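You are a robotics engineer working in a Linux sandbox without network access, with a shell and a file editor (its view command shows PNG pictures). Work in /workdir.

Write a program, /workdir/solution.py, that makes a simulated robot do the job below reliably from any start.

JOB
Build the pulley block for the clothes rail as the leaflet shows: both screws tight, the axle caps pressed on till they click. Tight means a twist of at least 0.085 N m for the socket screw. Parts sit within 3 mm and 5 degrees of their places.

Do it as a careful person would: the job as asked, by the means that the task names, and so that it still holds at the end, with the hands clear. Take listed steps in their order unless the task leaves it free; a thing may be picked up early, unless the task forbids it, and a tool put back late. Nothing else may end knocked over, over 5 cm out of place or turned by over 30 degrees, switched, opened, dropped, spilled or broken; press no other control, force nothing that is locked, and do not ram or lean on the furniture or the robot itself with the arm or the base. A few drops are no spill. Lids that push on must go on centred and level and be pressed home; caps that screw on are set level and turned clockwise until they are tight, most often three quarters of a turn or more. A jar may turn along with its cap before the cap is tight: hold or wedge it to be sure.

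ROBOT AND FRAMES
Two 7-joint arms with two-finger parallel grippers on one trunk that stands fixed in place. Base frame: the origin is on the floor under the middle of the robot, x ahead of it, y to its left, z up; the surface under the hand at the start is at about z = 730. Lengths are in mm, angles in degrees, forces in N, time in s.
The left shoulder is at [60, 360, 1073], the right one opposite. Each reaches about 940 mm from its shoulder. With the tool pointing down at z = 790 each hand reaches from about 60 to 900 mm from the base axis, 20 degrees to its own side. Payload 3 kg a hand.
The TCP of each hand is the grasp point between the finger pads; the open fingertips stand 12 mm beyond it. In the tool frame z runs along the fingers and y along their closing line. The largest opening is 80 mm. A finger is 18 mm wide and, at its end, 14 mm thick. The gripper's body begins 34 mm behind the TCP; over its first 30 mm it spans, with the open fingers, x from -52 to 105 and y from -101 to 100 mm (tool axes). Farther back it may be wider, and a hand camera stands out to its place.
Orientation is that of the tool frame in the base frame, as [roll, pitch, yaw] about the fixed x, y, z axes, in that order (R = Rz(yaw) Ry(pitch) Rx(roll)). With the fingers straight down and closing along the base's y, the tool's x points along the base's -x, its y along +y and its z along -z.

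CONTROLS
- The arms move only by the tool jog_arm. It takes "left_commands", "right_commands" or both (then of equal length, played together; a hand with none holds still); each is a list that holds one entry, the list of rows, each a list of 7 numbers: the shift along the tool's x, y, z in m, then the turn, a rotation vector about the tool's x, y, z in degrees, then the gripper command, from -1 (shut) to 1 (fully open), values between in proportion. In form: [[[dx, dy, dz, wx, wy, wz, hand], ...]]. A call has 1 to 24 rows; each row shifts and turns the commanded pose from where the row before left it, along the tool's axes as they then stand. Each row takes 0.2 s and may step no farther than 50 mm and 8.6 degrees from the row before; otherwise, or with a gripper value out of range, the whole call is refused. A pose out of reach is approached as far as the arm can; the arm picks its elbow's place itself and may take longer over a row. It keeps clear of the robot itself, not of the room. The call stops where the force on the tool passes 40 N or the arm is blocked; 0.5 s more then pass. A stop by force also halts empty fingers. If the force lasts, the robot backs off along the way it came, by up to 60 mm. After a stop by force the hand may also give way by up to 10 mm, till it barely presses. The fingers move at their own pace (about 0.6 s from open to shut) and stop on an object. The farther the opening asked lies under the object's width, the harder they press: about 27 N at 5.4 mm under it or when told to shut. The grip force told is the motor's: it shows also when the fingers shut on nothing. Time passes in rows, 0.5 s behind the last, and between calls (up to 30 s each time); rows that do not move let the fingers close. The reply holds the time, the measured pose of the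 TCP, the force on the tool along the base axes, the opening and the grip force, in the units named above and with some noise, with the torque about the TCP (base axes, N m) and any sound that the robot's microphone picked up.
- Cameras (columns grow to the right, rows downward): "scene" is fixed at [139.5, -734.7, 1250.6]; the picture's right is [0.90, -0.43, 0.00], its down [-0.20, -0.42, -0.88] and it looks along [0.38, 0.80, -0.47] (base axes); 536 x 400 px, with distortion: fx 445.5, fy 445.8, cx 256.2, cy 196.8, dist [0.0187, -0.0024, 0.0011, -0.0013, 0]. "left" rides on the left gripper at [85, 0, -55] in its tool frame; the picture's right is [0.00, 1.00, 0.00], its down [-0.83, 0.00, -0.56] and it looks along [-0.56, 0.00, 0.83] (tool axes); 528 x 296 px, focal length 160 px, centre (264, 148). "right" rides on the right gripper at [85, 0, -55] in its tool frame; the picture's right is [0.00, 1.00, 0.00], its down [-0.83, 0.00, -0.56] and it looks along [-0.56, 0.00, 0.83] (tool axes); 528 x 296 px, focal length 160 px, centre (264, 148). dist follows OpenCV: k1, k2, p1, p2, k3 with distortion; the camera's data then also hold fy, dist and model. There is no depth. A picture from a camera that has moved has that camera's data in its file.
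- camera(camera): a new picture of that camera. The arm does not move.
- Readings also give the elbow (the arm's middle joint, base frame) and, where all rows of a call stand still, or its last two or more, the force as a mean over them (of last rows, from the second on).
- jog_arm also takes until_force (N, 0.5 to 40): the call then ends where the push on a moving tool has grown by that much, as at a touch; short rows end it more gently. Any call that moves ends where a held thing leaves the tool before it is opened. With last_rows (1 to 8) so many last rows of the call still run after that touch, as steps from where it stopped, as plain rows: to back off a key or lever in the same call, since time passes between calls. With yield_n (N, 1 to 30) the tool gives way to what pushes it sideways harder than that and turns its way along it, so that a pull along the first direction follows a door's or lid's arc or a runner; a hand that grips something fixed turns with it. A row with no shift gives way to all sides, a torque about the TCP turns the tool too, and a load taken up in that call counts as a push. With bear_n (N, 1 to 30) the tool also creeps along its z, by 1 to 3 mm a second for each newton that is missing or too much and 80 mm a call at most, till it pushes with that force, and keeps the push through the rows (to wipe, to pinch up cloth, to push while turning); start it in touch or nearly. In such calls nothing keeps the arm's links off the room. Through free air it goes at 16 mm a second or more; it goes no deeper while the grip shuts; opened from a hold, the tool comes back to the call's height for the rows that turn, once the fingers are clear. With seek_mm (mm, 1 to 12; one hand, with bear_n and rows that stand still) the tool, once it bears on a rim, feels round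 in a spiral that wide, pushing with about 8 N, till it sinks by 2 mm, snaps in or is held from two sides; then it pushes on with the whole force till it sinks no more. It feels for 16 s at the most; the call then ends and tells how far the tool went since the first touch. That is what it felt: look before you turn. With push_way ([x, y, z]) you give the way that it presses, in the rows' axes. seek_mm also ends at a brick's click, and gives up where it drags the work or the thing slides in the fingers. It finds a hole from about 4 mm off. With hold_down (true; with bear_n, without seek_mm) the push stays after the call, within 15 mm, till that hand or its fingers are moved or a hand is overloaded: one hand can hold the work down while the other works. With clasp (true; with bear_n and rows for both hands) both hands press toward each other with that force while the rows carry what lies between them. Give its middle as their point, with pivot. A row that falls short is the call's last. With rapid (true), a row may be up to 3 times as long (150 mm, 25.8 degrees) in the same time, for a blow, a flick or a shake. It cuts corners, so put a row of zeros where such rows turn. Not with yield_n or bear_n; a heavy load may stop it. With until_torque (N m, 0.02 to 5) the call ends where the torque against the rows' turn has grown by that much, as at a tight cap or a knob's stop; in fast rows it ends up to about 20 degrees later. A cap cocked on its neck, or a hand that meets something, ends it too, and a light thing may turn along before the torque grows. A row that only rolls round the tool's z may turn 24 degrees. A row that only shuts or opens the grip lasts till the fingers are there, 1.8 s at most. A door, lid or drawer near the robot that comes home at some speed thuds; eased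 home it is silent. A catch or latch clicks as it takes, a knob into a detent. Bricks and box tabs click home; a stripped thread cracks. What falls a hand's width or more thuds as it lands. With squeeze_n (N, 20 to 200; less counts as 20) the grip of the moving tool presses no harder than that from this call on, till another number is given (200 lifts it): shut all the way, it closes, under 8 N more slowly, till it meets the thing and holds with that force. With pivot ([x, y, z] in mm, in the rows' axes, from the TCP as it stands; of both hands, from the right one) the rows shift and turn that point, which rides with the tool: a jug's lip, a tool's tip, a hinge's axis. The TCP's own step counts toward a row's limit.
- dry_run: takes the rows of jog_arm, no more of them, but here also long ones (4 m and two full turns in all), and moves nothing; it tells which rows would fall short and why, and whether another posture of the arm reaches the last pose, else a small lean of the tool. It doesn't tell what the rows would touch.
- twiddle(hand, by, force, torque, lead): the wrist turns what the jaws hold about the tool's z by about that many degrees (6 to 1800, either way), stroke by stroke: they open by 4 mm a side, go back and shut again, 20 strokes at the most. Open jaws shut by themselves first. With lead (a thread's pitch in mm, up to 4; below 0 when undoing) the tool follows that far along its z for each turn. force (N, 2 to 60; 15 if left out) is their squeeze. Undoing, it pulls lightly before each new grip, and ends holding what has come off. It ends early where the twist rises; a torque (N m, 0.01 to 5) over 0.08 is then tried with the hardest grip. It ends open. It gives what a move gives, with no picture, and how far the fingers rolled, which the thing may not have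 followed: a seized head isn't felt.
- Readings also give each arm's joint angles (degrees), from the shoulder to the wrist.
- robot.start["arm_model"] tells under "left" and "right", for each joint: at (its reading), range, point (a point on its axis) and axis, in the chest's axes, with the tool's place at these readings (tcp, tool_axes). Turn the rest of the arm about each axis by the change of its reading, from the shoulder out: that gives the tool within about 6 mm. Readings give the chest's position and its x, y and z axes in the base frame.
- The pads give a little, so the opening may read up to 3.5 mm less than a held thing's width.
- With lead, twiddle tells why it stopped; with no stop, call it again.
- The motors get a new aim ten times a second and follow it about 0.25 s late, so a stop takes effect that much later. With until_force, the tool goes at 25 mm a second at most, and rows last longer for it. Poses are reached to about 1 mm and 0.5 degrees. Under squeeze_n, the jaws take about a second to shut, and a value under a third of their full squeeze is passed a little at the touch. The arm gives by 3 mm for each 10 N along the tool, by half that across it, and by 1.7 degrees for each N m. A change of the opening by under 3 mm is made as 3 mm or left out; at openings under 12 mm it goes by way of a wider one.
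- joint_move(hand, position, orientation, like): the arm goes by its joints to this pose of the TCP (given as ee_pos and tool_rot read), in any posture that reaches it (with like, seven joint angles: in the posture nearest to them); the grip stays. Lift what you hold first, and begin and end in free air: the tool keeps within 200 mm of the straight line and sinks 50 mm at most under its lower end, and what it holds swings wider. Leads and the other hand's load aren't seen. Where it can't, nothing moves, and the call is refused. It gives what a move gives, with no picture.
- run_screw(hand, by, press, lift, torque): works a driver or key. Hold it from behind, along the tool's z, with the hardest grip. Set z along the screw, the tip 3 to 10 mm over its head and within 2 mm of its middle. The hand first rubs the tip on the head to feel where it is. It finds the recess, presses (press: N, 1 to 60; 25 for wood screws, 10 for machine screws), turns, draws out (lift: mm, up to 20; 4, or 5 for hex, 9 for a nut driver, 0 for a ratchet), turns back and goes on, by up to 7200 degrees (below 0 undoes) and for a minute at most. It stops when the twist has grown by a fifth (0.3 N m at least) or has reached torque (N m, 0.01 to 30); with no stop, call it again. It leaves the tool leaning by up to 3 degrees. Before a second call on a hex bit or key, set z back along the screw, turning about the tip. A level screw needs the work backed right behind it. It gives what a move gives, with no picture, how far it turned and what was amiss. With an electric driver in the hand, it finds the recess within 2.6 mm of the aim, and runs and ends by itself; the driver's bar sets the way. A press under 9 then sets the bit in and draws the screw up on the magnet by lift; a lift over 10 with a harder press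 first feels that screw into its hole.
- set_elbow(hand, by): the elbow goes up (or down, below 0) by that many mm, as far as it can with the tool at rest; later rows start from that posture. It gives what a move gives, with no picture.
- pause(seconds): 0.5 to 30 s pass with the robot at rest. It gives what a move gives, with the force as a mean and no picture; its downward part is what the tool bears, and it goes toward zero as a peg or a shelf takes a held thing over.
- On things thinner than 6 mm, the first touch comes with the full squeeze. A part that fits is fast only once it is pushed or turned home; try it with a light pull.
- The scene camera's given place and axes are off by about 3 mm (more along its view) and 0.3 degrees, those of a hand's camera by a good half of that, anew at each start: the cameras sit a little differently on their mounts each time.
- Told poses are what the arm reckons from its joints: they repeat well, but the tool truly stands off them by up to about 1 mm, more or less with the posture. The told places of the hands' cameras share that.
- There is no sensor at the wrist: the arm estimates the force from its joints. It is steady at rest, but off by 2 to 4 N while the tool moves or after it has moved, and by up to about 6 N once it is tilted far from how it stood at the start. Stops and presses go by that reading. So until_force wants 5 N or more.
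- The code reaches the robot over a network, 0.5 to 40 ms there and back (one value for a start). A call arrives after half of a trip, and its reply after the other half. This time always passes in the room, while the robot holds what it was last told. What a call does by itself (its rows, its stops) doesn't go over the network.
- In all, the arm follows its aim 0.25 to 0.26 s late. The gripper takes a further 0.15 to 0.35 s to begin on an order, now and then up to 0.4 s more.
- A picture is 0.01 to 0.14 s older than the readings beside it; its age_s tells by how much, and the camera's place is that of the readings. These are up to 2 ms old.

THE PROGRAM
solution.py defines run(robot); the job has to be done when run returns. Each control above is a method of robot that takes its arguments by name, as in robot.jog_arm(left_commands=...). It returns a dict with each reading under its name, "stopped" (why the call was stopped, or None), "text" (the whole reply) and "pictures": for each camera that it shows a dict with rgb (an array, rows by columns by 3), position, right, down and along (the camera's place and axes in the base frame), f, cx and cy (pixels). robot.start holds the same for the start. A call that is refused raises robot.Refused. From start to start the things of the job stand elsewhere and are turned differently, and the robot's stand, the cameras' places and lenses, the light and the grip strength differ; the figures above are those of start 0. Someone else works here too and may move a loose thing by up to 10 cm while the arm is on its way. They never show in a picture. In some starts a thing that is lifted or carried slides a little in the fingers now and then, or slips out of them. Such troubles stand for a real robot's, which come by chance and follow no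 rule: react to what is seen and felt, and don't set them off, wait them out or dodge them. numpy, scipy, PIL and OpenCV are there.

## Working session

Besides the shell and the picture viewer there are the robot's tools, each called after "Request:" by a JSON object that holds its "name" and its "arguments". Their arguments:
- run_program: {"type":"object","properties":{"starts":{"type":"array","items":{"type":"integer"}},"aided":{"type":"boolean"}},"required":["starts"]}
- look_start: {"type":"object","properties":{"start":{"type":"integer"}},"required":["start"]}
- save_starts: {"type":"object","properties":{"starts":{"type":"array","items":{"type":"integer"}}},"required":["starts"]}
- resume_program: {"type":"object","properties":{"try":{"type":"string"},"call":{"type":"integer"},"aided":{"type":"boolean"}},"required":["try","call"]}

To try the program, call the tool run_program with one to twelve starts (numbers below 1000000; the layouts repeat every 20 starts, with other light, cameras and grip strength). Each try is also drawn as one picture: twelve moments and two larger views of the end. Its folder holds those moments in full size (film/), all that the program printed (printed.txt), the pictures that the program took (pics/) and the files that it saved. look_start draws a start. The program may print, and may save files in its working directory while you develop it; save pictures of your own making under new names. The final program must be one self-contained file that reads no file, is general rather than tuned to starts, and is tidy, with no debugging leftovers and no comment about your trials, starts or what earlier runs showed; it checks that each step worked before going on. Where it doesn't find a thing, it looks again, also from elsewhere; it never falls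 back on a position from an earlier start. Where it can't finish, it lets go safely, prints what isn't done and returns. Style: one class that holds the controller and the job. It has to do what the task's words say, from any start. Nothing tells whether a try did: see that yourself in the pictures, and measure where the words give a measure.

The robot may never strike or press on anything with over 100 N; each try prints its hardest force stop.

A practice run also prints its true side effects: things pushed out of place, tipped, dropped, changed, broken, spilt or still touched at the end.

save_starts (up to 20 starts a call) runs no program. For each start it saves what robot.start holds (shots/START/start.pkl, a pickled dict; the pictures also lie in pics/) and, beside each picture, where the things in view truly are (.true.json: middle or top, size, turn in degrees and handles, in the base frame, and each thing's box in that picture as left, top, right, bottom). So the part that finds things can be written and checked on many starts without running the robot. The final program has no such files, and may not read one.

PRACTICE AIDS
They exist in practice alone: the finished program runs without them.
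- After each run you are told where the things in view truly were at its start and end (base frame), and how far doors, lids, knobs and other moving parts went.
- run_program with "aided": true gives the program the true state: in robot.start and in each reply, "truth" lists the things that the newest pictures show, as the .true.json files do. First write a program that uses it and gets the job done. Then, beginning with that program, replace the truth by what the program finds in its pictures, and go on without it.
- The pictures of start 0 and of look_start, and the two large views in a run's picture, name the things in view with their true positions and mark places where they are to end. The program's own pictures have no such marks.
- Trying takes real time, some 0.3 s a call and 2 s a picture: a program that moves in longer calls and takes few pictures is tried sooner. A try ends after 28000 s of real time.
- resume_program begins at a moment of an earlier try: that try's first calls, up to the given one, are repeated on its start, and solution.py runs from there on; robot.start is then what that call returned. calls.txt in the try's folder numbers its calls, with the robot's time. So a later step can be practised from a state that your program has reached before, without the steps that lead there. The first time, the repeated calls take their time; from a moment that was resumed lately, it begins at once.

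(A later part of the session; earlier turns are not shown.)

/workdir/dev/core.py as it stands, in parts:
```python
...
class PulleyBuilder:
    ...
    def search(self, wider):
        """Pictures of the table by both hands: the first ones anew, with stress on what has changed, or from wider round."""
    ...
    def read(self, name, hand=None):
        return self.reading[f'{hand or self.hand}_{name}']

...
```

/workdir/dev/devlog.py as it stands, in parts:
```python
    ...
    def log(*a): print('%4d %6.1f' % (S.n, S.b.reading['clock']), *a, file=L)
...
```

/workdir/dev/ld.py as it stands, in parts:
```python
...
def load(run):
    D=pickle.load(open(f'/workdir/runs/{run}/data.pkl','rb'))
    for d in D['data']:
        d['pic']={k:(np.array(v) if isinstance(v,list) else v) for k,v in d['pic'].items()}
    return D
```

```bash
cd /workdir; cat > /tmp/g.py <<'E'
import glob,re,numpy as np
for d in sorted(glob.glob('/workdir/runs/0[23]*')):
    if d.split('/')[-1][:3]<'026': continue
    try: L=open(d+'/log.txt').read().split('\n')
    except: continue
    prev=None; last=-99
    for i,l in enumerate(L):
        if ' jog ' not in l: continue
        g=re.search(r'jog (.) +(\d+) .*?\[([^\]]*)\] \[([^\]]*)\] F',l); n=int(l.split()[0])
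        cur=(g[1],np.array(g[3].split(),float).round().astype(int).tolist(),np.array(g[4].split(),float).round().astype(int).tolist()[:2])
        if 'out of reach' in l:
            if n-last>12:
                ctx=next((x.split()[2] for x in L[i::-1] if len(x.split())>2 and x.split()[2].isupper()),'')
                nxt=[x.split('SNAG')[1][1:40] for x in L[i:i+8] if 'SNAG' in x][:1]
                print(d[-12:-9],d[-3:],n,ctx,'H' if 'HELD' in l else '-',prev[1:],'->',cur,l.split('can:')[1][:28] if 'can:' in l else '',nxt)
            last=n
        prev=cur
E
python3 /tmp/g.py | cut -c1-210; python3 - <<'E'
import pickle
s=pickle.load(open(sorted(__import__('glob').glob('/workdir/shots/*/start.pkl'))[0],'rb'))
for j in s['arm_model']['left'].items(): print(j)
E
```

```text
028 193 367 FIND - ([330, 450, 1000], [0, 0]) -> ('r', [323, -349, 935], [-5, 0])  row 5 (row 5: the arm would []
030 223 480 OVERLOOK - ([330, -450, 998], [0, 0]) -> ('l', [311, 323, 951], [-18, 0])  row 5 (row 5: the arm would []
031 239 99 SIGHT H ([338, -9, 793], [-7, -30]) -> ('l', [376, 64, 808], [-24, -1])  row 7 (row 7: joint 5, 6 at ["Refused('it found no way there; nothing"]
031 239 392 FIND - ([352, 186, 814], [7, -27]) -> ('l', [368, 182, 817], [-7, -12])  row 4 (row 4: joint 3, 5 at []
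031 239 871 SNAG - ([352, 190, 833], [8, -20]) -> ('l', [342, 308, 918], [4, -11])  row 5 (row 5: the arm would []
033 253 726 SIGHT H ([516, -147, 914], [-102, 51]) -> ('l', [527, -188, 920], [-123, 63])  row 5 (row 5: the arm would []
033 254 363 SEARCH - ([388, 273, 801], [-162, 0]) -> ('l', [326, 243, 804], [-121, 11])  row 6 (row 6: the arm would []
033 259 496 SIGHT H ([491, 48, 824], [-27, -20]) -> ('l', [528, -181, 898], [-136, 60])  row 24 (row 24: the arm wou []
033 263 323 OVERLOOK - ([157, -95, 813], [70, 0]) -> ('r', [177, -133, 835], [62, 0])  row 2 (row 2: joint 4 at it []
034 265 585 SEARCH - ([803, 108, 944], [-199, 0]) -> ('l', [810, 82, 957], [-146, 0])  row 8 (row 8: the arm is st []
034 265 650 SEARCH - ([803, 109, 943], [-199, 0]) -> ('l', [811, 82, 958], [-146, 0])  row 8 (row 8: the arm is st []
034 265 886 FIND - ([823, -135, 972], [-71, 0]) -> ('r', [825, -129, 972], [-60, 0])  row 2 (row 2: the arm is st []
034 266 105 SIGHT H ([367, 256, 792], [-105, -30]) -> ('l', [406, 204, 817], [-105, 16])  row 9 (row 9: joint 5, 6 at ["Refused('it found no way there; nothing"]
034 266 196 FIND - ([380, 207, 800], [-66, 0]) -> ('l', [392, 228, 799], [-25, -1])  row 6 (row 6: joint 6, 7 at []
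034 267 741 SWEEP - ([470, 40, 792], [-199, 18]) -> ('l', [471, 38, 763], [-199, 18])  row 9 (row 9: joint 3, 7 at ["RuntimeError('the hand met something on"]
034 268 504 SIGHT H ([365, 138, 798], [28, -35]) -> ('l', [386, 144, 806], [18, -14])  row 5 (row 5: joint 3, 5 at ["Refused('it found no way there; nothing"]
034 269 215 SEARCH - ([641, -288, 853], [109, 0]) -> ('r', [790, -35, 973], [-51, 0])  row 21 (row 21: the arm is  []
034 269 515 FIND - ([683, -124, 818], [108, 0]) -> ('r', [780, -16, 972], [-54, 0])  row 22 (row 22: the arm is  []
034 270 575 FIND - ([655, -133, 816], [78, 0]) -> ('r', [763, -74, 915], [-8, 0])  row 12 (row 12: joint 1 at  []
034 270 635 SEARCH - ([757, -522, 940], [0, 0]) -> ('r', [825, -128, 974], [-55, 0])  row 13 (row 13: the arm is  []
034 270 690 SEARCH - ([788, 28, 916], [-187, 0]) -> ('l', [788, 14, 918], [-195, 0])  row 2 (row 2: the arm is st []
034 271 187 SEARCH - ([703, -422, 939], [0, 0]) -> ('r', [787, -30, 974], [-60, 0])  row 13 (row 13: the arm is  []
034 271 625 SEARCH - ([704, -422, 940], [0, 0]) -> ('r', [787, -29, 973], [-60, 0])  row 14 (row 14: the arm is  []
034 273 792 SNAG - ([313, 340, 817], [22, 0]) -> ('l', [316, 351, 836], [20, 0])  row 1 (row 1: joint 4 at it []
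034 274 912 SEARCH - ([330, 450, 1000], [0, 0]) -> ('r', [315, -313, 874], [25, 0])  row 7 (row 7: the arm would []
034 275 550 SEARCH - ([289, 214, 789], [-6, 0]) -> ('l', [289, 214, 793], [-6, 0])  row 1 (row 1: joint 4 at it []
034 275 730 SEARCH - ([318, 227, 799], [-14, 0]) -> ('l', [304, 216, 800], [-45, 0])  row 5 (row 5: the arm would []
034 275 795 SEARCH - ([294, 211, 794], [-61, 0]) -> ('l', [294, 211, 794], [-61, 0])  row 1 (row 1: joint 4 at it []
034 275 869 SNAG - ([306, 249, 794], [-188, -29]) -> ('l', [313, 304, 831], [-137, -21])  row 7 (row 7: joint 3, 4 at []
('at', [9.5, -10.57, 5.49, 145.27, 1.41, 45.3, 13.91])
('range', [[-164.0, 164.0], [-99.0, 99.0], [-164.0, 164.0], [6.0, 174.0], [-164.0, 164.0], [-33.0, 179.0], [-209.0, 119.0]])
('point', [[60.0, 360.0, 0.0], [60.0, 360.0, 0.0], [2.8, 369.6, 310.6], [81.1, 348.5, 325.7], [401.8, 267.0, 114.0], [401.8, 267.0, 114.0], [487.1, 245.9, 7.0]])
('axis', [[0.0, 0.0, -1.0], [0.1651, 0.9863, 0.0], [0.181, -0.0303, -0.983], [0.2571, 0.9662, 0.0176], [-0.6896, 0.1707, 0.7038], [0.2403, 0.9707, 0.0001], [0.0006, -0.0002, 1.0]])
('slides', [False, False, False, False, False, False, False])
('tcp', [487.1, 245.9, -93.0])
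('tool_axes', [[-1.0, -0.0001, 0.0006], [-0.0001, 1.0, 0.0002], [-0.0006, 0.0002, -1.0]])
```

```bash
cd /workdir; ls; ls dev; wc -l dev/p1.py dev/p2.py dev/p_*.py
```

```text
a.png
b.png
dev
layouts.txt
m0.png
m1.png
pics
runs
shots
solution.py
start0
base0.py
base1.py
build.py
cal.pkl
collect.py
core.py
devlog.py
dr.sh
e1.py
e10.py
e2.py
e3.py
e4.py
e5.py
e6.py
e7.py
e8.py
e9.py
ed.py
hand_ov.py
held.py
ins.py
ld.py
lg.sh
mk_lying.py
mk_neg.py
mk_traces.py
mock.py
mont.py
p1.py
p1_old.py
p1_v1.py
p1_v10.py
p1_v2.py
p1_v3.py
p1_v4.py
p1_v5.py
p1_v6.py
p1_v7.py
p1_v8.py
p1_v9.py
p2.py
p2_v1.py
p2_v10.py
p2_v2.py
p2_v3.py
p2_v4.py
p2_v5.py
p2_v6.py
p2_v7.py
p2_v8.py
p2_v9.py
p_bench.py
p_hand.py
p_shapes.py
rp.py
shapes.py
shapes_old.py
sm.sh
smoke.py
solution_v9_final.py
t1.py
t_axle.py
t_b3.py
t_b4.py
t_back.py
t_bench.py
t_bench2.py
t_cal.py
t_cal2.py
t_cal3.py
t_cap.py
t_cert.py
t_cheek.py
t_chg.py
t_col.py
t_col2.py
t_det.py
t_drv.py
t_drv2.py
t_drv3.py
t_empty.py
t_flip.py
t_gap.py
t_head.py
t_head2.py
t_head3.py
t_head4.py
t_head5.py
t_held.py
t_held2.py
t_held3.py
t_held4.py
t_hue.py
t_ins.py
t_lie.py
t_lying.py
t_neg.py
t_news.py
t_one.py
t_parts.py
t_plan.py
t_push.py
t_rodplan.py
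t_sight.py
t_stat.py
t_sup.py
t_sweep.py
t_tilt.py
t_tilt2.py
t_tip.py
t_tipstat.py
t_tr2.py
t_tr3.py
t_trace.py
t_z.py
tv.py
v_bad.py
v_lying.py
v_news.py
vt.py
x_cheek.py
x_drill.py
x_drill3.py
x_flip.py
x_inhand.py
x_rods.py
x_screw.py
x_state.py
  488 dev/p1.py
  790 dev/p2.py
   40 dev/p_bench.py
   71 dev/p_hand.py
   74 dev/p_shapes.py
 1463 total
```

```bash
cd /workdir/dev; cat p2.py | head -520
```

```text
class PulleyBuilder:
    """Finds the parts with the hand cameras and puts the pulley block together, one hand at a time.

    A thing is a record of its body, its place (None while it is held or missing), the point where it was last
    known to be, the way its top last pointed, its home in a rack and its goal in the block.
    A RuntimeError is a snag: the step is tried again.
    """

    ATTEMPTS = 10
    REACH = 780
    SURVEY = [(-130, 170, 950), (70, 200, 950), (-40, 340, 960)]
    WIDER_SURVEY = [(-130, 40, 900), (-130, 400, 920), (40, 60, 920), (130, 420, 940)]

    def __init__(self, robot):
        self.robot = robot
        self.reading = robot.start
        self.hand = 'left'
        self.aim = {hand: self.tool(hand) for hand in SIDES}
        self.opening = {hand: 80 for hand in SIDES}
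        self.mount = {hand: np.eye(4) for hand in SIDES}
        self.board_colour = {}
        self.frames = {}
        self.first_views = {}
        self.ground = np.full((1100, 1400), TABLE, np.float32)
        self.things = []
        self.guesses = []
        self.held = None
        self.attempt, self.margin = 0, 3
        self.snapped = False
        self.chance = np.random.default_rng(0)

    # The job

    def build(self):
        steps = [('find the bench and the parts', self.prepare)]
        steps += [(f'fit the {body.name}', self.fit, body, seat) for body, seat in STACK]
        steps += [('fit the upper cheek', self.cover)]
        steps += [('insert a screw', self.fit, SCREW, seat) for seat in SCREW_SEATS]
        steps += [('run a screw in', self.run_in, seat) for seat in SCREW_SEATS]
        steps += [('tighten a screw', self.tighten, seat) for seat in SCREW_SEATS]
        steps += [('put the screwdriver back', self.fit, DRIVER, DRIVER_HOME)]
        steps += [('cap an axle', self.cap_axle, seat) for seat in CAP_SEATS]
        while steps and self.persist(*steps[0]):
            steps.pop(0)
        self.persist('put down what the hand holds', self.let_go)
        self.persist('take the hands away', self.park)
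        print('Not done: ' + '; '.join(step[0] for step in steps) if steps else 'The pulley block is built.')

    def persist(self, title, step, *arguments):
        """Try a step until it works; tells whether it did."""
        self.margin = 3
        for self.attempt in range(self.ATTEMPTS):
            try:
                step(*arguments)
                return True
            except (RuntimeError, ValueError, cv2.error, self.robot.Refused) as snag:
                print(f'Trying to {title}: {snag}')
        return False

    def prepare(self):
        self.hand = 'left'
        self.park()
        self.hand = 'right'
        self.find_bench()
        self.calibrate()
        self.use('left')
        self.calibrate()
        self.spot_loose_parts(self.first_views['right'] + self.first_views['left'])

    def fit(self, body, seat):
        """Bring a part of this kind to its seat in the block."""
        self.let_go()
        spare = [thing for thing in self.things if thing.body is body and thing.goal in (None, seat)]
        thing = min(spare, key=lambda thing: (thing.goal is None, np.linalg.norm(thing.near - self.tool()[:3, 3])))
        thing.goal = seat
        if body.colour == 'steel' and not thing.overview:
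            thing.overview = self.overlook(thing)
        if self.fetch(thing, seat):
            self.insert(self.held.target)
            self.check_seated(thing, seat)

    def cover(self):
        """Put the upper cheek on; after a snag, first make sure of the two parts that it rests on."""
        self.let_go()
        cheek = self.thing(UPPER_CHEEK)
        if self.attempt and cheek.place is not None and np.linalg.norm((cheek.near - self.frame()[:3, 3])[:2]) > 80:
            for body, seat in STACK[-2:]:
                self.fit(body, seat)
        self.fit(UPPER_CHEEK, COVER_SEAT)

    def fetch(self, thing, seat):
        """Take a thing so that it can go into a seat, first righting it where needed. False if it sits there already."""
        for _ in range(5):
            views = self.find(thing)
            if thing.seat == seat == thing.goal:
                return False
            if lean_of(thing.place) < 5 and self.take(thing, self.ways_into(thing, seat, 0 if thing.body.stands else 2.5), views):
                return True
            if thing.level and not thing.body.stands and self.take(thing, self.ways_into(thing, thing.home, 8), views):
                self.insert(self.held.target)
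            elif self.take(thing, self.ways_aside(thing), views):
                self.set_down(self.held.target)
            else:
                self.sweep(thing)
        raise RuntimeError(f'the {thing.body.name} does not come to stand upright')

    def check_seated(self, thing, seat):
        place = self.frame() @ pose(seat)
        self.travel(raised(self.tool(), 25))
        views, terrain = [self.picture()], self.terrain(thing)
        fit = confirm(views, thing.body, place, terrain)
        if fit.share < thing.body.clear + 0.05 or not sits_at(views, fit, place, thing.body.play, terrain):
            self.find(thing)
            if thing.seat != seat:
                raise RuntimeError(f'the {thing.body.name} is not in its seat')
        thing.place, thing.seat = place, seat

    def run_in(self, seat):
        """Turn a screw in with the fingertips, in strokes just above the cheek, and feel that its head is down."""
        head = carry(self.frame(), [*seat[:2], TIGHT_HEAD])
        on_cheek = tool_pose(head + [0, 0, FINGERTIP - 6], easy_yaw(self.hand, head) + 120)
        self.travel(on_cheek, 20)
        self.descend(raised(on_cheek, 6))
        on_cheek = raised(on_cheek, np.clip(self.feel(on_cheek), -2.2, 2.2))
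        self.move(raised(on_cheek, 2.2))
        turn = np.array([0, 0, 24 / 360, 0, 0, 24])
        stroke = [[0] * 7] + [[*turn, 0]] * 10 + [[0] * 6 + [20]] + [[*-turn, 20]] * 10
        for _ in range(10):
            if self.jog(stroke):
                raise RuntimeError('the hand was stopped in a stroke')
        self.move(raised(on_cheek, 13))
        self.set_fingers(0)
        if self.feel(raised(on_cheek, 6)) > 1.5:
            raise RuntimeError('the head is not down yet')

    def tighten(self, seat):
        """Set the driver into a screw and turn till the twist is well over what is asked."""
        driver = self.thing(DRIVER)
        if not (self.held and self.held.racked and self.attempt % 4 < 3):
            self.let_go()
            self.fetch(driver, driver.home)
        head = carry(self.frame(), [*seat[:2], TIGHT_HEAD])
        target = pose(head - DRIVER_TIP, heading_of((tool_pose(head, easy_yaw(self.hand, head) + 70) @ self.held.hold)[:, 0]))
        on_cheek = nudged(target, [*self.frame()[:2, 0] * 14, -6, 0, 0, 0])
        self.travel(on_cheek @ np.linalg.inv(self.held.hold))
        self.note_slide(self.lower(on_cheek, 6, stride=1.2))
        self.screw_down(self.sight(target, 20 + 8 * (self.attempt % 3), slack=0.6 if self.attempt else 1.4))

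    def screw_down(self, target):
        """Turn the driver in short strokes: to and fro on the screw's head till its tip sinks into the socket, then on till tight."""
        hold, width, twists = self.held.hold, self.read('width'), [0]
        start = target @ np.linalg.inv(hold)
        self.move(raised(start, 8))
        self.settle(start)
        self.move(raised(start, -5), stride=1, until_force=6)
        for count in range(35):
            miss = carry(target, DRIVER_TIP) - carry(self.tool() @ hold, DRIVER_TIP)
            depth, searching = miss[2], miss[2] < 0.8
            twists.append(0 if searching or count == 0 else self.read('moment')[2])
            tight = 0.8 < depth < 5.5 and (np.mean(twists[-2:]) > (0.28 if depth > 2.5 else 0.4) or abs(self.read('width') - width) > 0.7)
            if tight or depth > 5.5 or (searching and count > 26) or self.strain(self.tool()) == np.inf:
                break
            stroke = hold @ pose(yaw=12 if searching and 9 <= count < 18 else -12) @ np.linalg.inv(hold)
            steer = np.r_[miss[:2], 0, 0, 0, 0] + hop(count // 4 * (1 + self.attempt % 3))
            self.move(nudged(self.tool() @ stroke, steer * searching), rest=3, bear_n=8)
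        self.move(self.tool() @ hold @ pose(yaw=6) @ np.linalg.inv(hold), rest=1)
        if not tight:
            raise RuntimeError('the screw is not tight yet' if 2.5 < depth < 5.5 else 'the driver missed the socket')

    def cap_axle(self, seat):
        """Set a cap on and press it home. It clicks on only one of the axle's two like ends; on the other, the axle is turned over."""
        axle = next(thing for thing in self.things if thing.body is AXLE and thing.goal[:2] == seat[:2])
        if axle.seat != axle.goal:
            self.fit(AXLE, axle.goal)
        self.fit(CAP, seat)
        if not (self.press(seat, 26) or self.press(seat, 32)):
            self.put_aside(next(thing for thing in self.things if thing.goal == seat))
            self.put_aside(axle, turn=180)
            axle.home = RACKED[1][1]
            raise RuntimeError('the cap does not click on this end of the axle')
        self.snapped = False

    def press(self, seat, force):
        """Press slowly on a cap with the shut fingers; tells whether it has clicked."""
        top = carry(self.frame(), seat) + [0, 0, 6.5]
        touch = tool_pose(top + [0, 0, FINGERTIP], tool_angles(self.hand, self.tool())[0])
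        self.travel(touch, 0)
        self.settle(touch)
        self.move(raised(touch, 2), stride=3, until_force=6)
        self.move(raised(touch, -12), stride=0.7, until_force=force)
        self.move(raised(touch, 10))
        return self.snapped

    def put_aside(self, thing, turn=0):
        """Take a thing out of the block and put it on a free spot; with a turn of 180, its other end counts as its top."""
        views = self.find(thing)
        if not self.take(thing, self.ways_aside(thing), views):
            raise RuntimeError(f'the hand finds no room at the {thing.body.name}')
        self.held.hold, thing.overview = self.held.hold @ pose(pitch=turn), None
        self.let_go()

    def let_go(self):
        """Put what the hand holds back into its rack or, where that has failed, on a free spot."""
        if self.held and self.held.racked:
            self.held.racked = False
            self.insert(self.held.origin)
        elif self.held:
            self.set_down(self.ways_down(self.held)[0].target)

    # Handling

    def take(self, thing, ways, views):
        """Grip a thing in the first of some ways that the arm can go; tells whether there was one."""
        way = next((way for way in ways[:12] if self.can_go([way.tool, way.target @ np.linalg.inv(way.hold)])), None)
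        if way is None:
            return False
        body, terrain = thing.body, self.terrain(thing)
        self.travel(way.tool, way.opening)
        self.guesses.append(thing.near)
        view = self.picture()
        last = confirm([view], body, thing.place, terrain)
        if last.share < min(0.3, 0.6 * thing.share) or np.linalg.norm(last.place[:3, 3] - thing.place[:3, 3]) > body.play + 1:
            raise RuntimeError(f'the {body.name} is no longer where it was')
        if thing.seat and not body.stands:
            shift = carry(self.frame(), thing.seat) - thing.place[:3, 3]
        else:
            shift = (confirm(views + [view], body, thing.place, terrain, span=1).place - thing.place)[:3, 3] * [1, 1, 0]
        tool = nudged(way.tool, [*shift, 0, 0, 0])
        self.descend(tool)
        self.set_fingers(0)
        width = self.read('width')
        if width < 3 or (lean_of(thing.place) < 5 and way.width == body.width and not -4 < width - body.width < 1.5):
            self.set_fingers(way.opening)
            raise RuntimeError(f'the fingers closed to {width:.0f} mm on the {body.name}')
        self.guesses.pop()
        miss = np.linalg.inv(self.tool()) @ tool
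        hold = pose(miss[:3, 3] * [1, 0, 1], pitch=np.degrees(miss[0, 2])) @ way.hold
        self.held = Record(thing=thing, hold=hold, width=width, opening=way.opening, target=way.target, origin=tool @ way.hold,
                           racked=self.racked(thing))
        thing.place = thing.seat = None
        return True

    def sight(self, target, height=0, slack=np.inf):
        """Look at the held thing above a target: corrects its hold, and gives the target as the cheek under it lies."""
        held, host = self.held, self.thing(UPPER_CHEEK if self.thing(UPPER_CHEEK).seat == COVER_SEAT else LOWER_CHEEK)
        self.travel(raised(target, height) @ np.linalg.inv(held.hold))
        view, place = self.picture(), self.frame() @ pose(host.seat)
        in_profile = abs(held.hold[2, 2]) > 0.7
        if in_profile and held.thing.body.tip:
            held.hold = fit_tip(view, held.thing.body, self.tool(), held.hold, slack)
        elif in_profile:
            held.hold = fit_held(view, held.thing.body, self.tool(), held.hold)
        if held.thing.body is UPPER_CHEEK or np.linalg.norm((target - place)[:2, 3]) > 80:
            return target
        hide_body(view.clear, view, held.thing.body, self.tool() @ held.hold, 1)
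        fit = settle_on_edges([view], host.body, place, [1, 1, 0, 0, 0, 1.5], self.terrain(host))
        trust = 0 if fit.share < 0.3 else 0.5 if host.body is UPPER_CHEEK else 1
        return nudged(target, trust * offset(target, fit.place @ np.linalg.inv(place) @ target))

    def insert(self, target):
        """Put the held thing into a seat and let go of it."""
        body = self.held.thing.body
        if not (self.push_in(self.sight(target)) if body.stands else self.feed(target)):
            raise RuntimeError(f'the {body.name} does not go into its seat')
        self.release()

    def push_in(self, target):
        """Push the held thing down, feeling for the way in where it lands on a rim; tells whether it went in."""
        if self.lower(target, 6) < 1.8 or self.lower(target, 9) < 1.8:
            return True
        self.jog([[0] * 7] * 3, bear_n=10, seek_mm=3, push_way=(-self.tool()[2, :3]).tolist())
        return self.lower(nudged(target, offset(target, self.tool() @ self.held.hold) * [1, 1, 0, 0, 0, 0]), 9) < 1.8

    def feed(self, target):
        """Peck a rod gently into its hole, as a steady push would tilt it in the fingers; tells whether it went in."""
        depth = -clearance(self.terrain(), self.held.thing.body.rims, target)
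        entered = max(depth - 6, depth / 3)
        for count, slack in (4, np.inf), (9, 1.4), (20, 1.4):
            mouth = self.sight(target, depth + 20, slack)
            self.move(raised(mouth, depth + 9) @ np.linalg.inv(self.held.hold))
            place, gap = self.peck(mouth, count, entered)
            if gap < entered:
                return gap < depth / 3 or self.peck(nudged(target, offset(mouth, place)), 12, depth / 3)[1] < depth / 3
            if gap > depth + 1.5:
                self.note_slide(gap - depth)
        return False

    def peck(self, target, count, enough):
        """Try the held rod at and round a pose till it sinks to some height above it; gives the last pose and the least height."""
        axes, gaps = pose(yaw=tool_angles(self.hand, self.tool())[0]), []
        for index in range(count):
            self.move(raised(self.tool(), 2.5 * (index > 0)))
            place = nudged(target, [*carry(axes, hop(index)[:3] * [1.3, 0.8, 0]), 0, 0, 0])
            gaps.append(self.lower(place, 5 + self.attempt % 3, stride=1))
            if gaps[-1] < enough:
                break
        return place, min(gaps)

    def note_slide(self, gap):
        """Correct the hold of a rod that stands on something while it should still be a gap above it."""
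        self.held.hold = np.linalg.inv(self.tool()) @ raised(self.tool() @ self.held.hold, -gap - 0.2)

    def lower(self, target, force, stride=3):
        """Let the held thing down toward a pose till it meets something; gives the height that is left."""
        tool = target @ np.linalg.inv(self.held.hold)
        self.settle(tool)
        self.move(raised(tool, -2), stride=stride, until_force=force)
        return self.tool()[2, 3] - tool[2, 3]

    def sweep(self, thing):
        """Push a thing that the fingers cannot get round toward open ground, with the side of the shut fingers."""
        self.guesses.append(thing.near)
        start, end = self.way_to_sweep(thing)
        self.travel(start, 0)
        self.descend(start)
        self.move(end, stride=4, until_force=10)
        thing.near = thing.near + 0.8 * (self.tool() - start)[:3, 3]

    def set_down(self, target):
        tool = target @ np.linalg.inv(self.held.hold)
        self.travel(tool)
        self.move(tool, stride=3, until_force=6)
        self.release()

    def release(self):
        held, self.held = self.held, None
        held.thing.place = self.tool() @ held.hold
        held.thing.near, held.thing.top = carry(held.thing.place, held.thing.body.middle), held.thing.place[:3, 2]
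        self.set_fingers(min(80, held.width + 10))

    def feel(self, tool):
        """Let the hand down till it touches something; gives how far above a pose that is."""
        self.move(raised(tool, -8), stride=1.5, until_force=6)
        return self.tool()[2, 3] - tool[2, 3]

    def descend(self, tool):
        self.settle(tool)
        for force in 7, 11:
            self.move(tool, stride=4, until_force=force)
            if self.tool()[2, 3] < tool[2, 3] + 1.5:
                return
        raise RuntimeError('the hand met something on its way down')

    # Planning

    def strain(self, tool):
        """How awkward a pose is for the arm; infinite where it is out of range."""
        yaw, pitch, roll = tool_angles(self.hand, tool)
        turn = abs(yaw - easy_yaw(self.hand, tool[:3, 3]))
        reach = reach_to(self.hand, tool[:3, 3])
        outward = tool[:2, 2] @ (tool[:2, 3] - SHOULDERS[self.hand]) / reach
        cramp = max(0, 295 - reach_to(self.hand, carry(tool, FLANGE_IN_HAND)))
        if turn > 145 or abs(roll) > 20 or not -40 < pitch < 72 or outward > 0.35 or cramp > 60 or reach > self.REACH:
            return np.inf
        posture = 0.03 * turn + 0.2 * max(0, turn - 110) + 0.5 * abs(pitch) + abs(roll) + 0.4 * cramp + 60 * max(0, outward - 0.15)
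        return posture + self.attempt * 3 * self.chance.random()

    def surroundings(self, thing, place):
        """What stands round a thing at a place, widened by the room that the hand needs and that it likes."""
        terrain = self.terrain(thing)
        cover = np.zeros_like(terrain)
        stamp(cover, thing.body, place)
        terrain[cover > 0] = TABLE
        return widened(terrain, self.margin), widened(terrain, 9)

    def grips(self, thing):
        """The ways to grip a thing where it lies, the best first."""
        body, found = thing.body, []
        near, roomy = self.surroundings(thing, thing.place)
        upright = lean_of(thing.place) < 45
        ends = [thing.place] + [thing.place @ pose(pitch=180)] * (body.two_ended and not upright)
        ends = [end for end in ends if body is not AXLE or end[:3, 2] @ thing.top > -0.5]
        top, covered = body.solids[:, 6].max(), body is AXLE and self.thing(UPPER_CHEEK).seat == COVER_SEAT
        heights = [top - 1 if covered else body.grip] if upright else [0] if body.stands else [0, 19]
        spins = body.spins if upright or not body.round else range(0, 360, 15)
        for place, height, spin, tilt in itertools.product(ends, heights, spins, range(-180, 180, 5)):
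            tool = place @ tool_pose((0, 0, height), spin, tilt)
            if tool[2, 2] > -0.5 or self.strain(tool) == np.inf:
                continue
            slant = np.clip(tool_angles(self.hand, tool)[1] / 20, -1, 1)
            across = carry(np.linalg.inv(tool) @ place, body.rims)[:, 1]
            tool = tool @ pose((4.5 * slant, (across.min() + across.max()) / 2, -5 - 2.5 * abs(slant)))
            width = body.width if body.round else round(np.ptp(across))
            opening = min(80, np.ptp(across) + (14 if upright or body.stands else 11))
            spare = 2.5 + (0.8 * (top - body.grip) if upright else 2.2 - 1.5 * abs(slant))
            points = hand_points(width, opening)
            rise = max(0, 1 - clearance(near, points, tool))
            tool = raised(tool, rise)
            hold = np.linalg.inv(tool) @ place
            if rise <= spare and distance(body, carry(np.linalg.inv(hold), GRIPPER)).min() > 1:
                cost = self.strain(tool) + 3 * rise + 20 * (clearance(roomy, points, tool) < 0)
                found.append(Record(cost=cost, thing=thing, tool=tool, hold=hold, width=width, opening=opening))
        return sorted(found, key=lambda grip: grip.cost)

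    def ways_into(self, thing, seat, slack):
        """The ways to bring a thing straight into a seat, or to within a slack above it, the best first."""
        near, roomy = self.surroundings(thing, self.frame() @ pose(seat))
        ways = []
        for grip in self.grips(thing)[:40 if lean_of(thing.place) < 5 else None]:
            points = hand_points(grip.width, grip.width + 10)
            for turn in thing.body.turns:
                target = self.frame() @ pose(seat, turn)
                tool = target @ np.linalg.inv(grip.hold)
                cost = self.strain(tool)
                rise = np.inf if cost == np.inf else max(0, 0.5 - clearance(near, points, tool))
                if rise <= slack:
                    swing = abs(tool_angles(self.hand, tool)[0] - tool_angles(self.hand, grip.tool)[0])
                    cost += grip.cost + 0.03 * swing + rise + 20 * (clearance(roomy, points, raised(tool, rise)) < 0)
                    ways.append(Record(**{**vars(grip), 'cost': cost, 'target': raised(target, rise)}))
        return sorted(ways, key=lambda way: way.cost)

    def ways_aside(self, thing):
        """The ways to move a thing to a free spot and to turn it toward how it should stand, the best first."""
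        grips = self.grips(thing)
        wanted = 0 if thing.body.stands else 88
        grips.sort(key=lambda grip: 0.2 * grip.cost + min(abs(lean_of(tool_pose((0, 0, 0), 0, pitch) @ grip.hold) - wanted)
                                                          for pitch in range(-30, 51, 5)))
        return sorted((way for grip in grips[:6] for way in self.ways_down(grip)[:3]), key=lambda way: way.cost)

    def ways_down(self, grip):
        """The ways to set a thing down on a free spot of the board in a given grip, the best first."""
        body, terrain, ways = grip.thing.body, self.terrain(grip.thing), []
        spots = carry(self.frame(), grid(280, 20))
        spots = spots[[max(reach_to(hand, spot) for hand in SIDES) < self.REACH and spot[0] > 330 for spot in spots]]
        room, elbow_room = (heights_at(room_on(free), spots) for free in (terrain == BOARD, terrain < BOARD + 35))
        costs = np.linalg.norm(spots - grip.thing.near, axis=1)
        if body.stands:
            costs -= 20 * np.minimum(room, body.radius + 45 + 15 * self.attempt)
        else:
            costs -= 20 * np.minimum(room, body.radius + 30) + 8 * np.minimum(elbow_room, 150)
        spot, near = spots[np.argmin(costs + 60 * self.attempt * self.chance.random(len(costs)))], widened(terrain, 6)
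        points = np.vstack([hand_points(grip.width, grip.width + 10), carry(grip.hold, body.rims)])
        for turn, pitch in itertools.product(range(-135, 136, 15), range(-35, 56, 5)):
            tool = tool_pose(spot, easy_yaw(self.hand, spot) + turn, pitch)
            tool[:2, 3] += spot[:2] - carry(tool @ grip.hold, body.middle)[:2]
            tool = raised(tool, BOARD - carry(tool @ grip.hold, body.rims)[:, 2].min())
            drop = max(0, 0.5 - clearance(near, points, tool))
            target = raised(tool, drop) @ grip.hold
            if body.stands:
                askew = abs(offset(self.frame(), target)[5]) if body is UPPER_CHEEK else abs(abs(turn) - 90) / 3
            else:
                next_grip = tool_pose(target[:3, 3] + [0, 0, 13], heading_of(-target[:3, 2]), -30)
                askew = min(self.strain(next_grip), 80) + 80 * (clearance(near, GRIPPER, next_grip) < 0)
            cost = abs(lean_of(target) - (0 if body.stands else 88)) + 1.5 * drop + 0.15 * askew + 0.1 * self.strain(tool)
            ways.append(Record(**{**vars(grip), 'cost': cost + 0.2 * getattr(grip, 'cost', 0), 'target': target}))
        return sorted(ways, key=lambda way: way.cost)

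    def way_to_sweep(self, thing):
        """Two poses between which the shut fingers push a thing into the most room."""
        body, terrain, points = thing.body, self.terrain(thing), hand_points(0, 0)
        rims, others, everything = carry(thing.place, body.rims), widened(terrain, self.margin - 1), widened(self.terrain(), self.margin - 1)
        room = np.minimum(room_on(terrain <= BOARD), 45) + 0.3 * np.minimum(room_on(terrain < BOARD + 43), 120)
        steps = sorted(itertools.product(range(0, 360, 15), (30, 50, 75)), key=lambda step: 0.05 * step[1] + 4 * self.chance.random()
                       - heights_at(room, carry(pose(yaw=step[0]), (step[1], 0, 0)) + rims).mean())
        ground, parts = cv2.erode(terrain, np.ones((5, 5))), np.linspace(0, 1, 9)
        sunk = min(0, clearance(ground, body.rims, thing.place)) - (1.5 if thing.level else 8)
        yaws = easy_yaw(self.hand, thing.near) + np.array(sorted(range(-135, 136, 15), key=abs))
        for heading, length in steps:
            lane = pose(thing.near, heading)
            step, along, across = np.r_[lane[:3, 0] * length, 0, 0, 0], *carry(np.linalg.inv(lane), rims).T[:2]
            if min(clearance(ground, body.rims, nudged(thing.place, step * part)) for part in parts[2:]) < sunk:
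                continue
            for pitch, lead, aside, yaw in itertools.product((0, 18), (12, 17, 23), (0, 7, -7), yaws):
                rear = along[np.abs(across - aside) < 10].min(initial=0)
                start = tool_pose(carry(lane, (rear - lead, aside, 0)), yaw, pitch) @ pose((0, 0, -FINGERTIP))
                gap = clearance(everything, points, start)
                if gap > 1:
                    gap = min(gap, *(clearance(others, points, nudged(start, step * part)) for part in parts))
                if gap > 1 and self.strain(start) < np.inf:
                    start = raised(start, 1.5 - min(gap, thing.near[2] - rims[:, 2].min()))
                    return start, nudged(start, step)
        self.margin = 1
        raise RuntimeError(f'the hand finds no room at the {body.name}')

    # Seeing

    def frame(self):
        return self.frames[self.hand]

    def thing(self, body):
        return next(thing for thing in self.things if thing.body is body)

    def racked(self, thing):
        return thing.seat is not None and thing.seat == thing.home

    def doubts(self, fit):
        """How often the place of a fit was only a guess, or held nothing for the fingers."""
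        return 0 if fit.seat else count_near(self.guesses, fit.middle)

    def terrain(self, without=None):
        terrain = self.ground.copy()
        for thing in self.things:
            if thing is not without and thing.place is not None:
                stamp(terrain, thing.body, thing.place)
        return terrain

    def area(self):
        """Rows by columns of points, 3 mm apart, all over the part of the table where things can be."""
        xs, ys = np.meshgrid(np.arange(-228, 260, 3.0), np.arange(-540, 541, 3.0), indexing='ij')
        return carry(self.frame(), np.stack([xs, ys, 0 * xs], -1))

    def picture(self):
        shot = self.robot.camera(camera=self.hand)['pictures'][self.hand]
        return hand_view(shot, self.tool(), self.read('width'), self.mount[self.hand], self.board_colour.get(self.hand))

    def find_bench(self):
        for point in (500, -40, 1030), (600, -200, 1060), (600, 60, 1060), (380, -100, 1000):
            self.travel(tool_pose(point))
            frame = match_bench(self.picture())
            if frame is not None:
                self.frames = {hand: frame for hand in SIDES}
                self.furnish()
                return
        raise RuntimeError('the two cheeks are not to be seen')

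    def map_ground(self):
        self.ground[:] = TABLE
        stamp(self.ground, FIXTURES, self.frame())

    def furnish(self):
```

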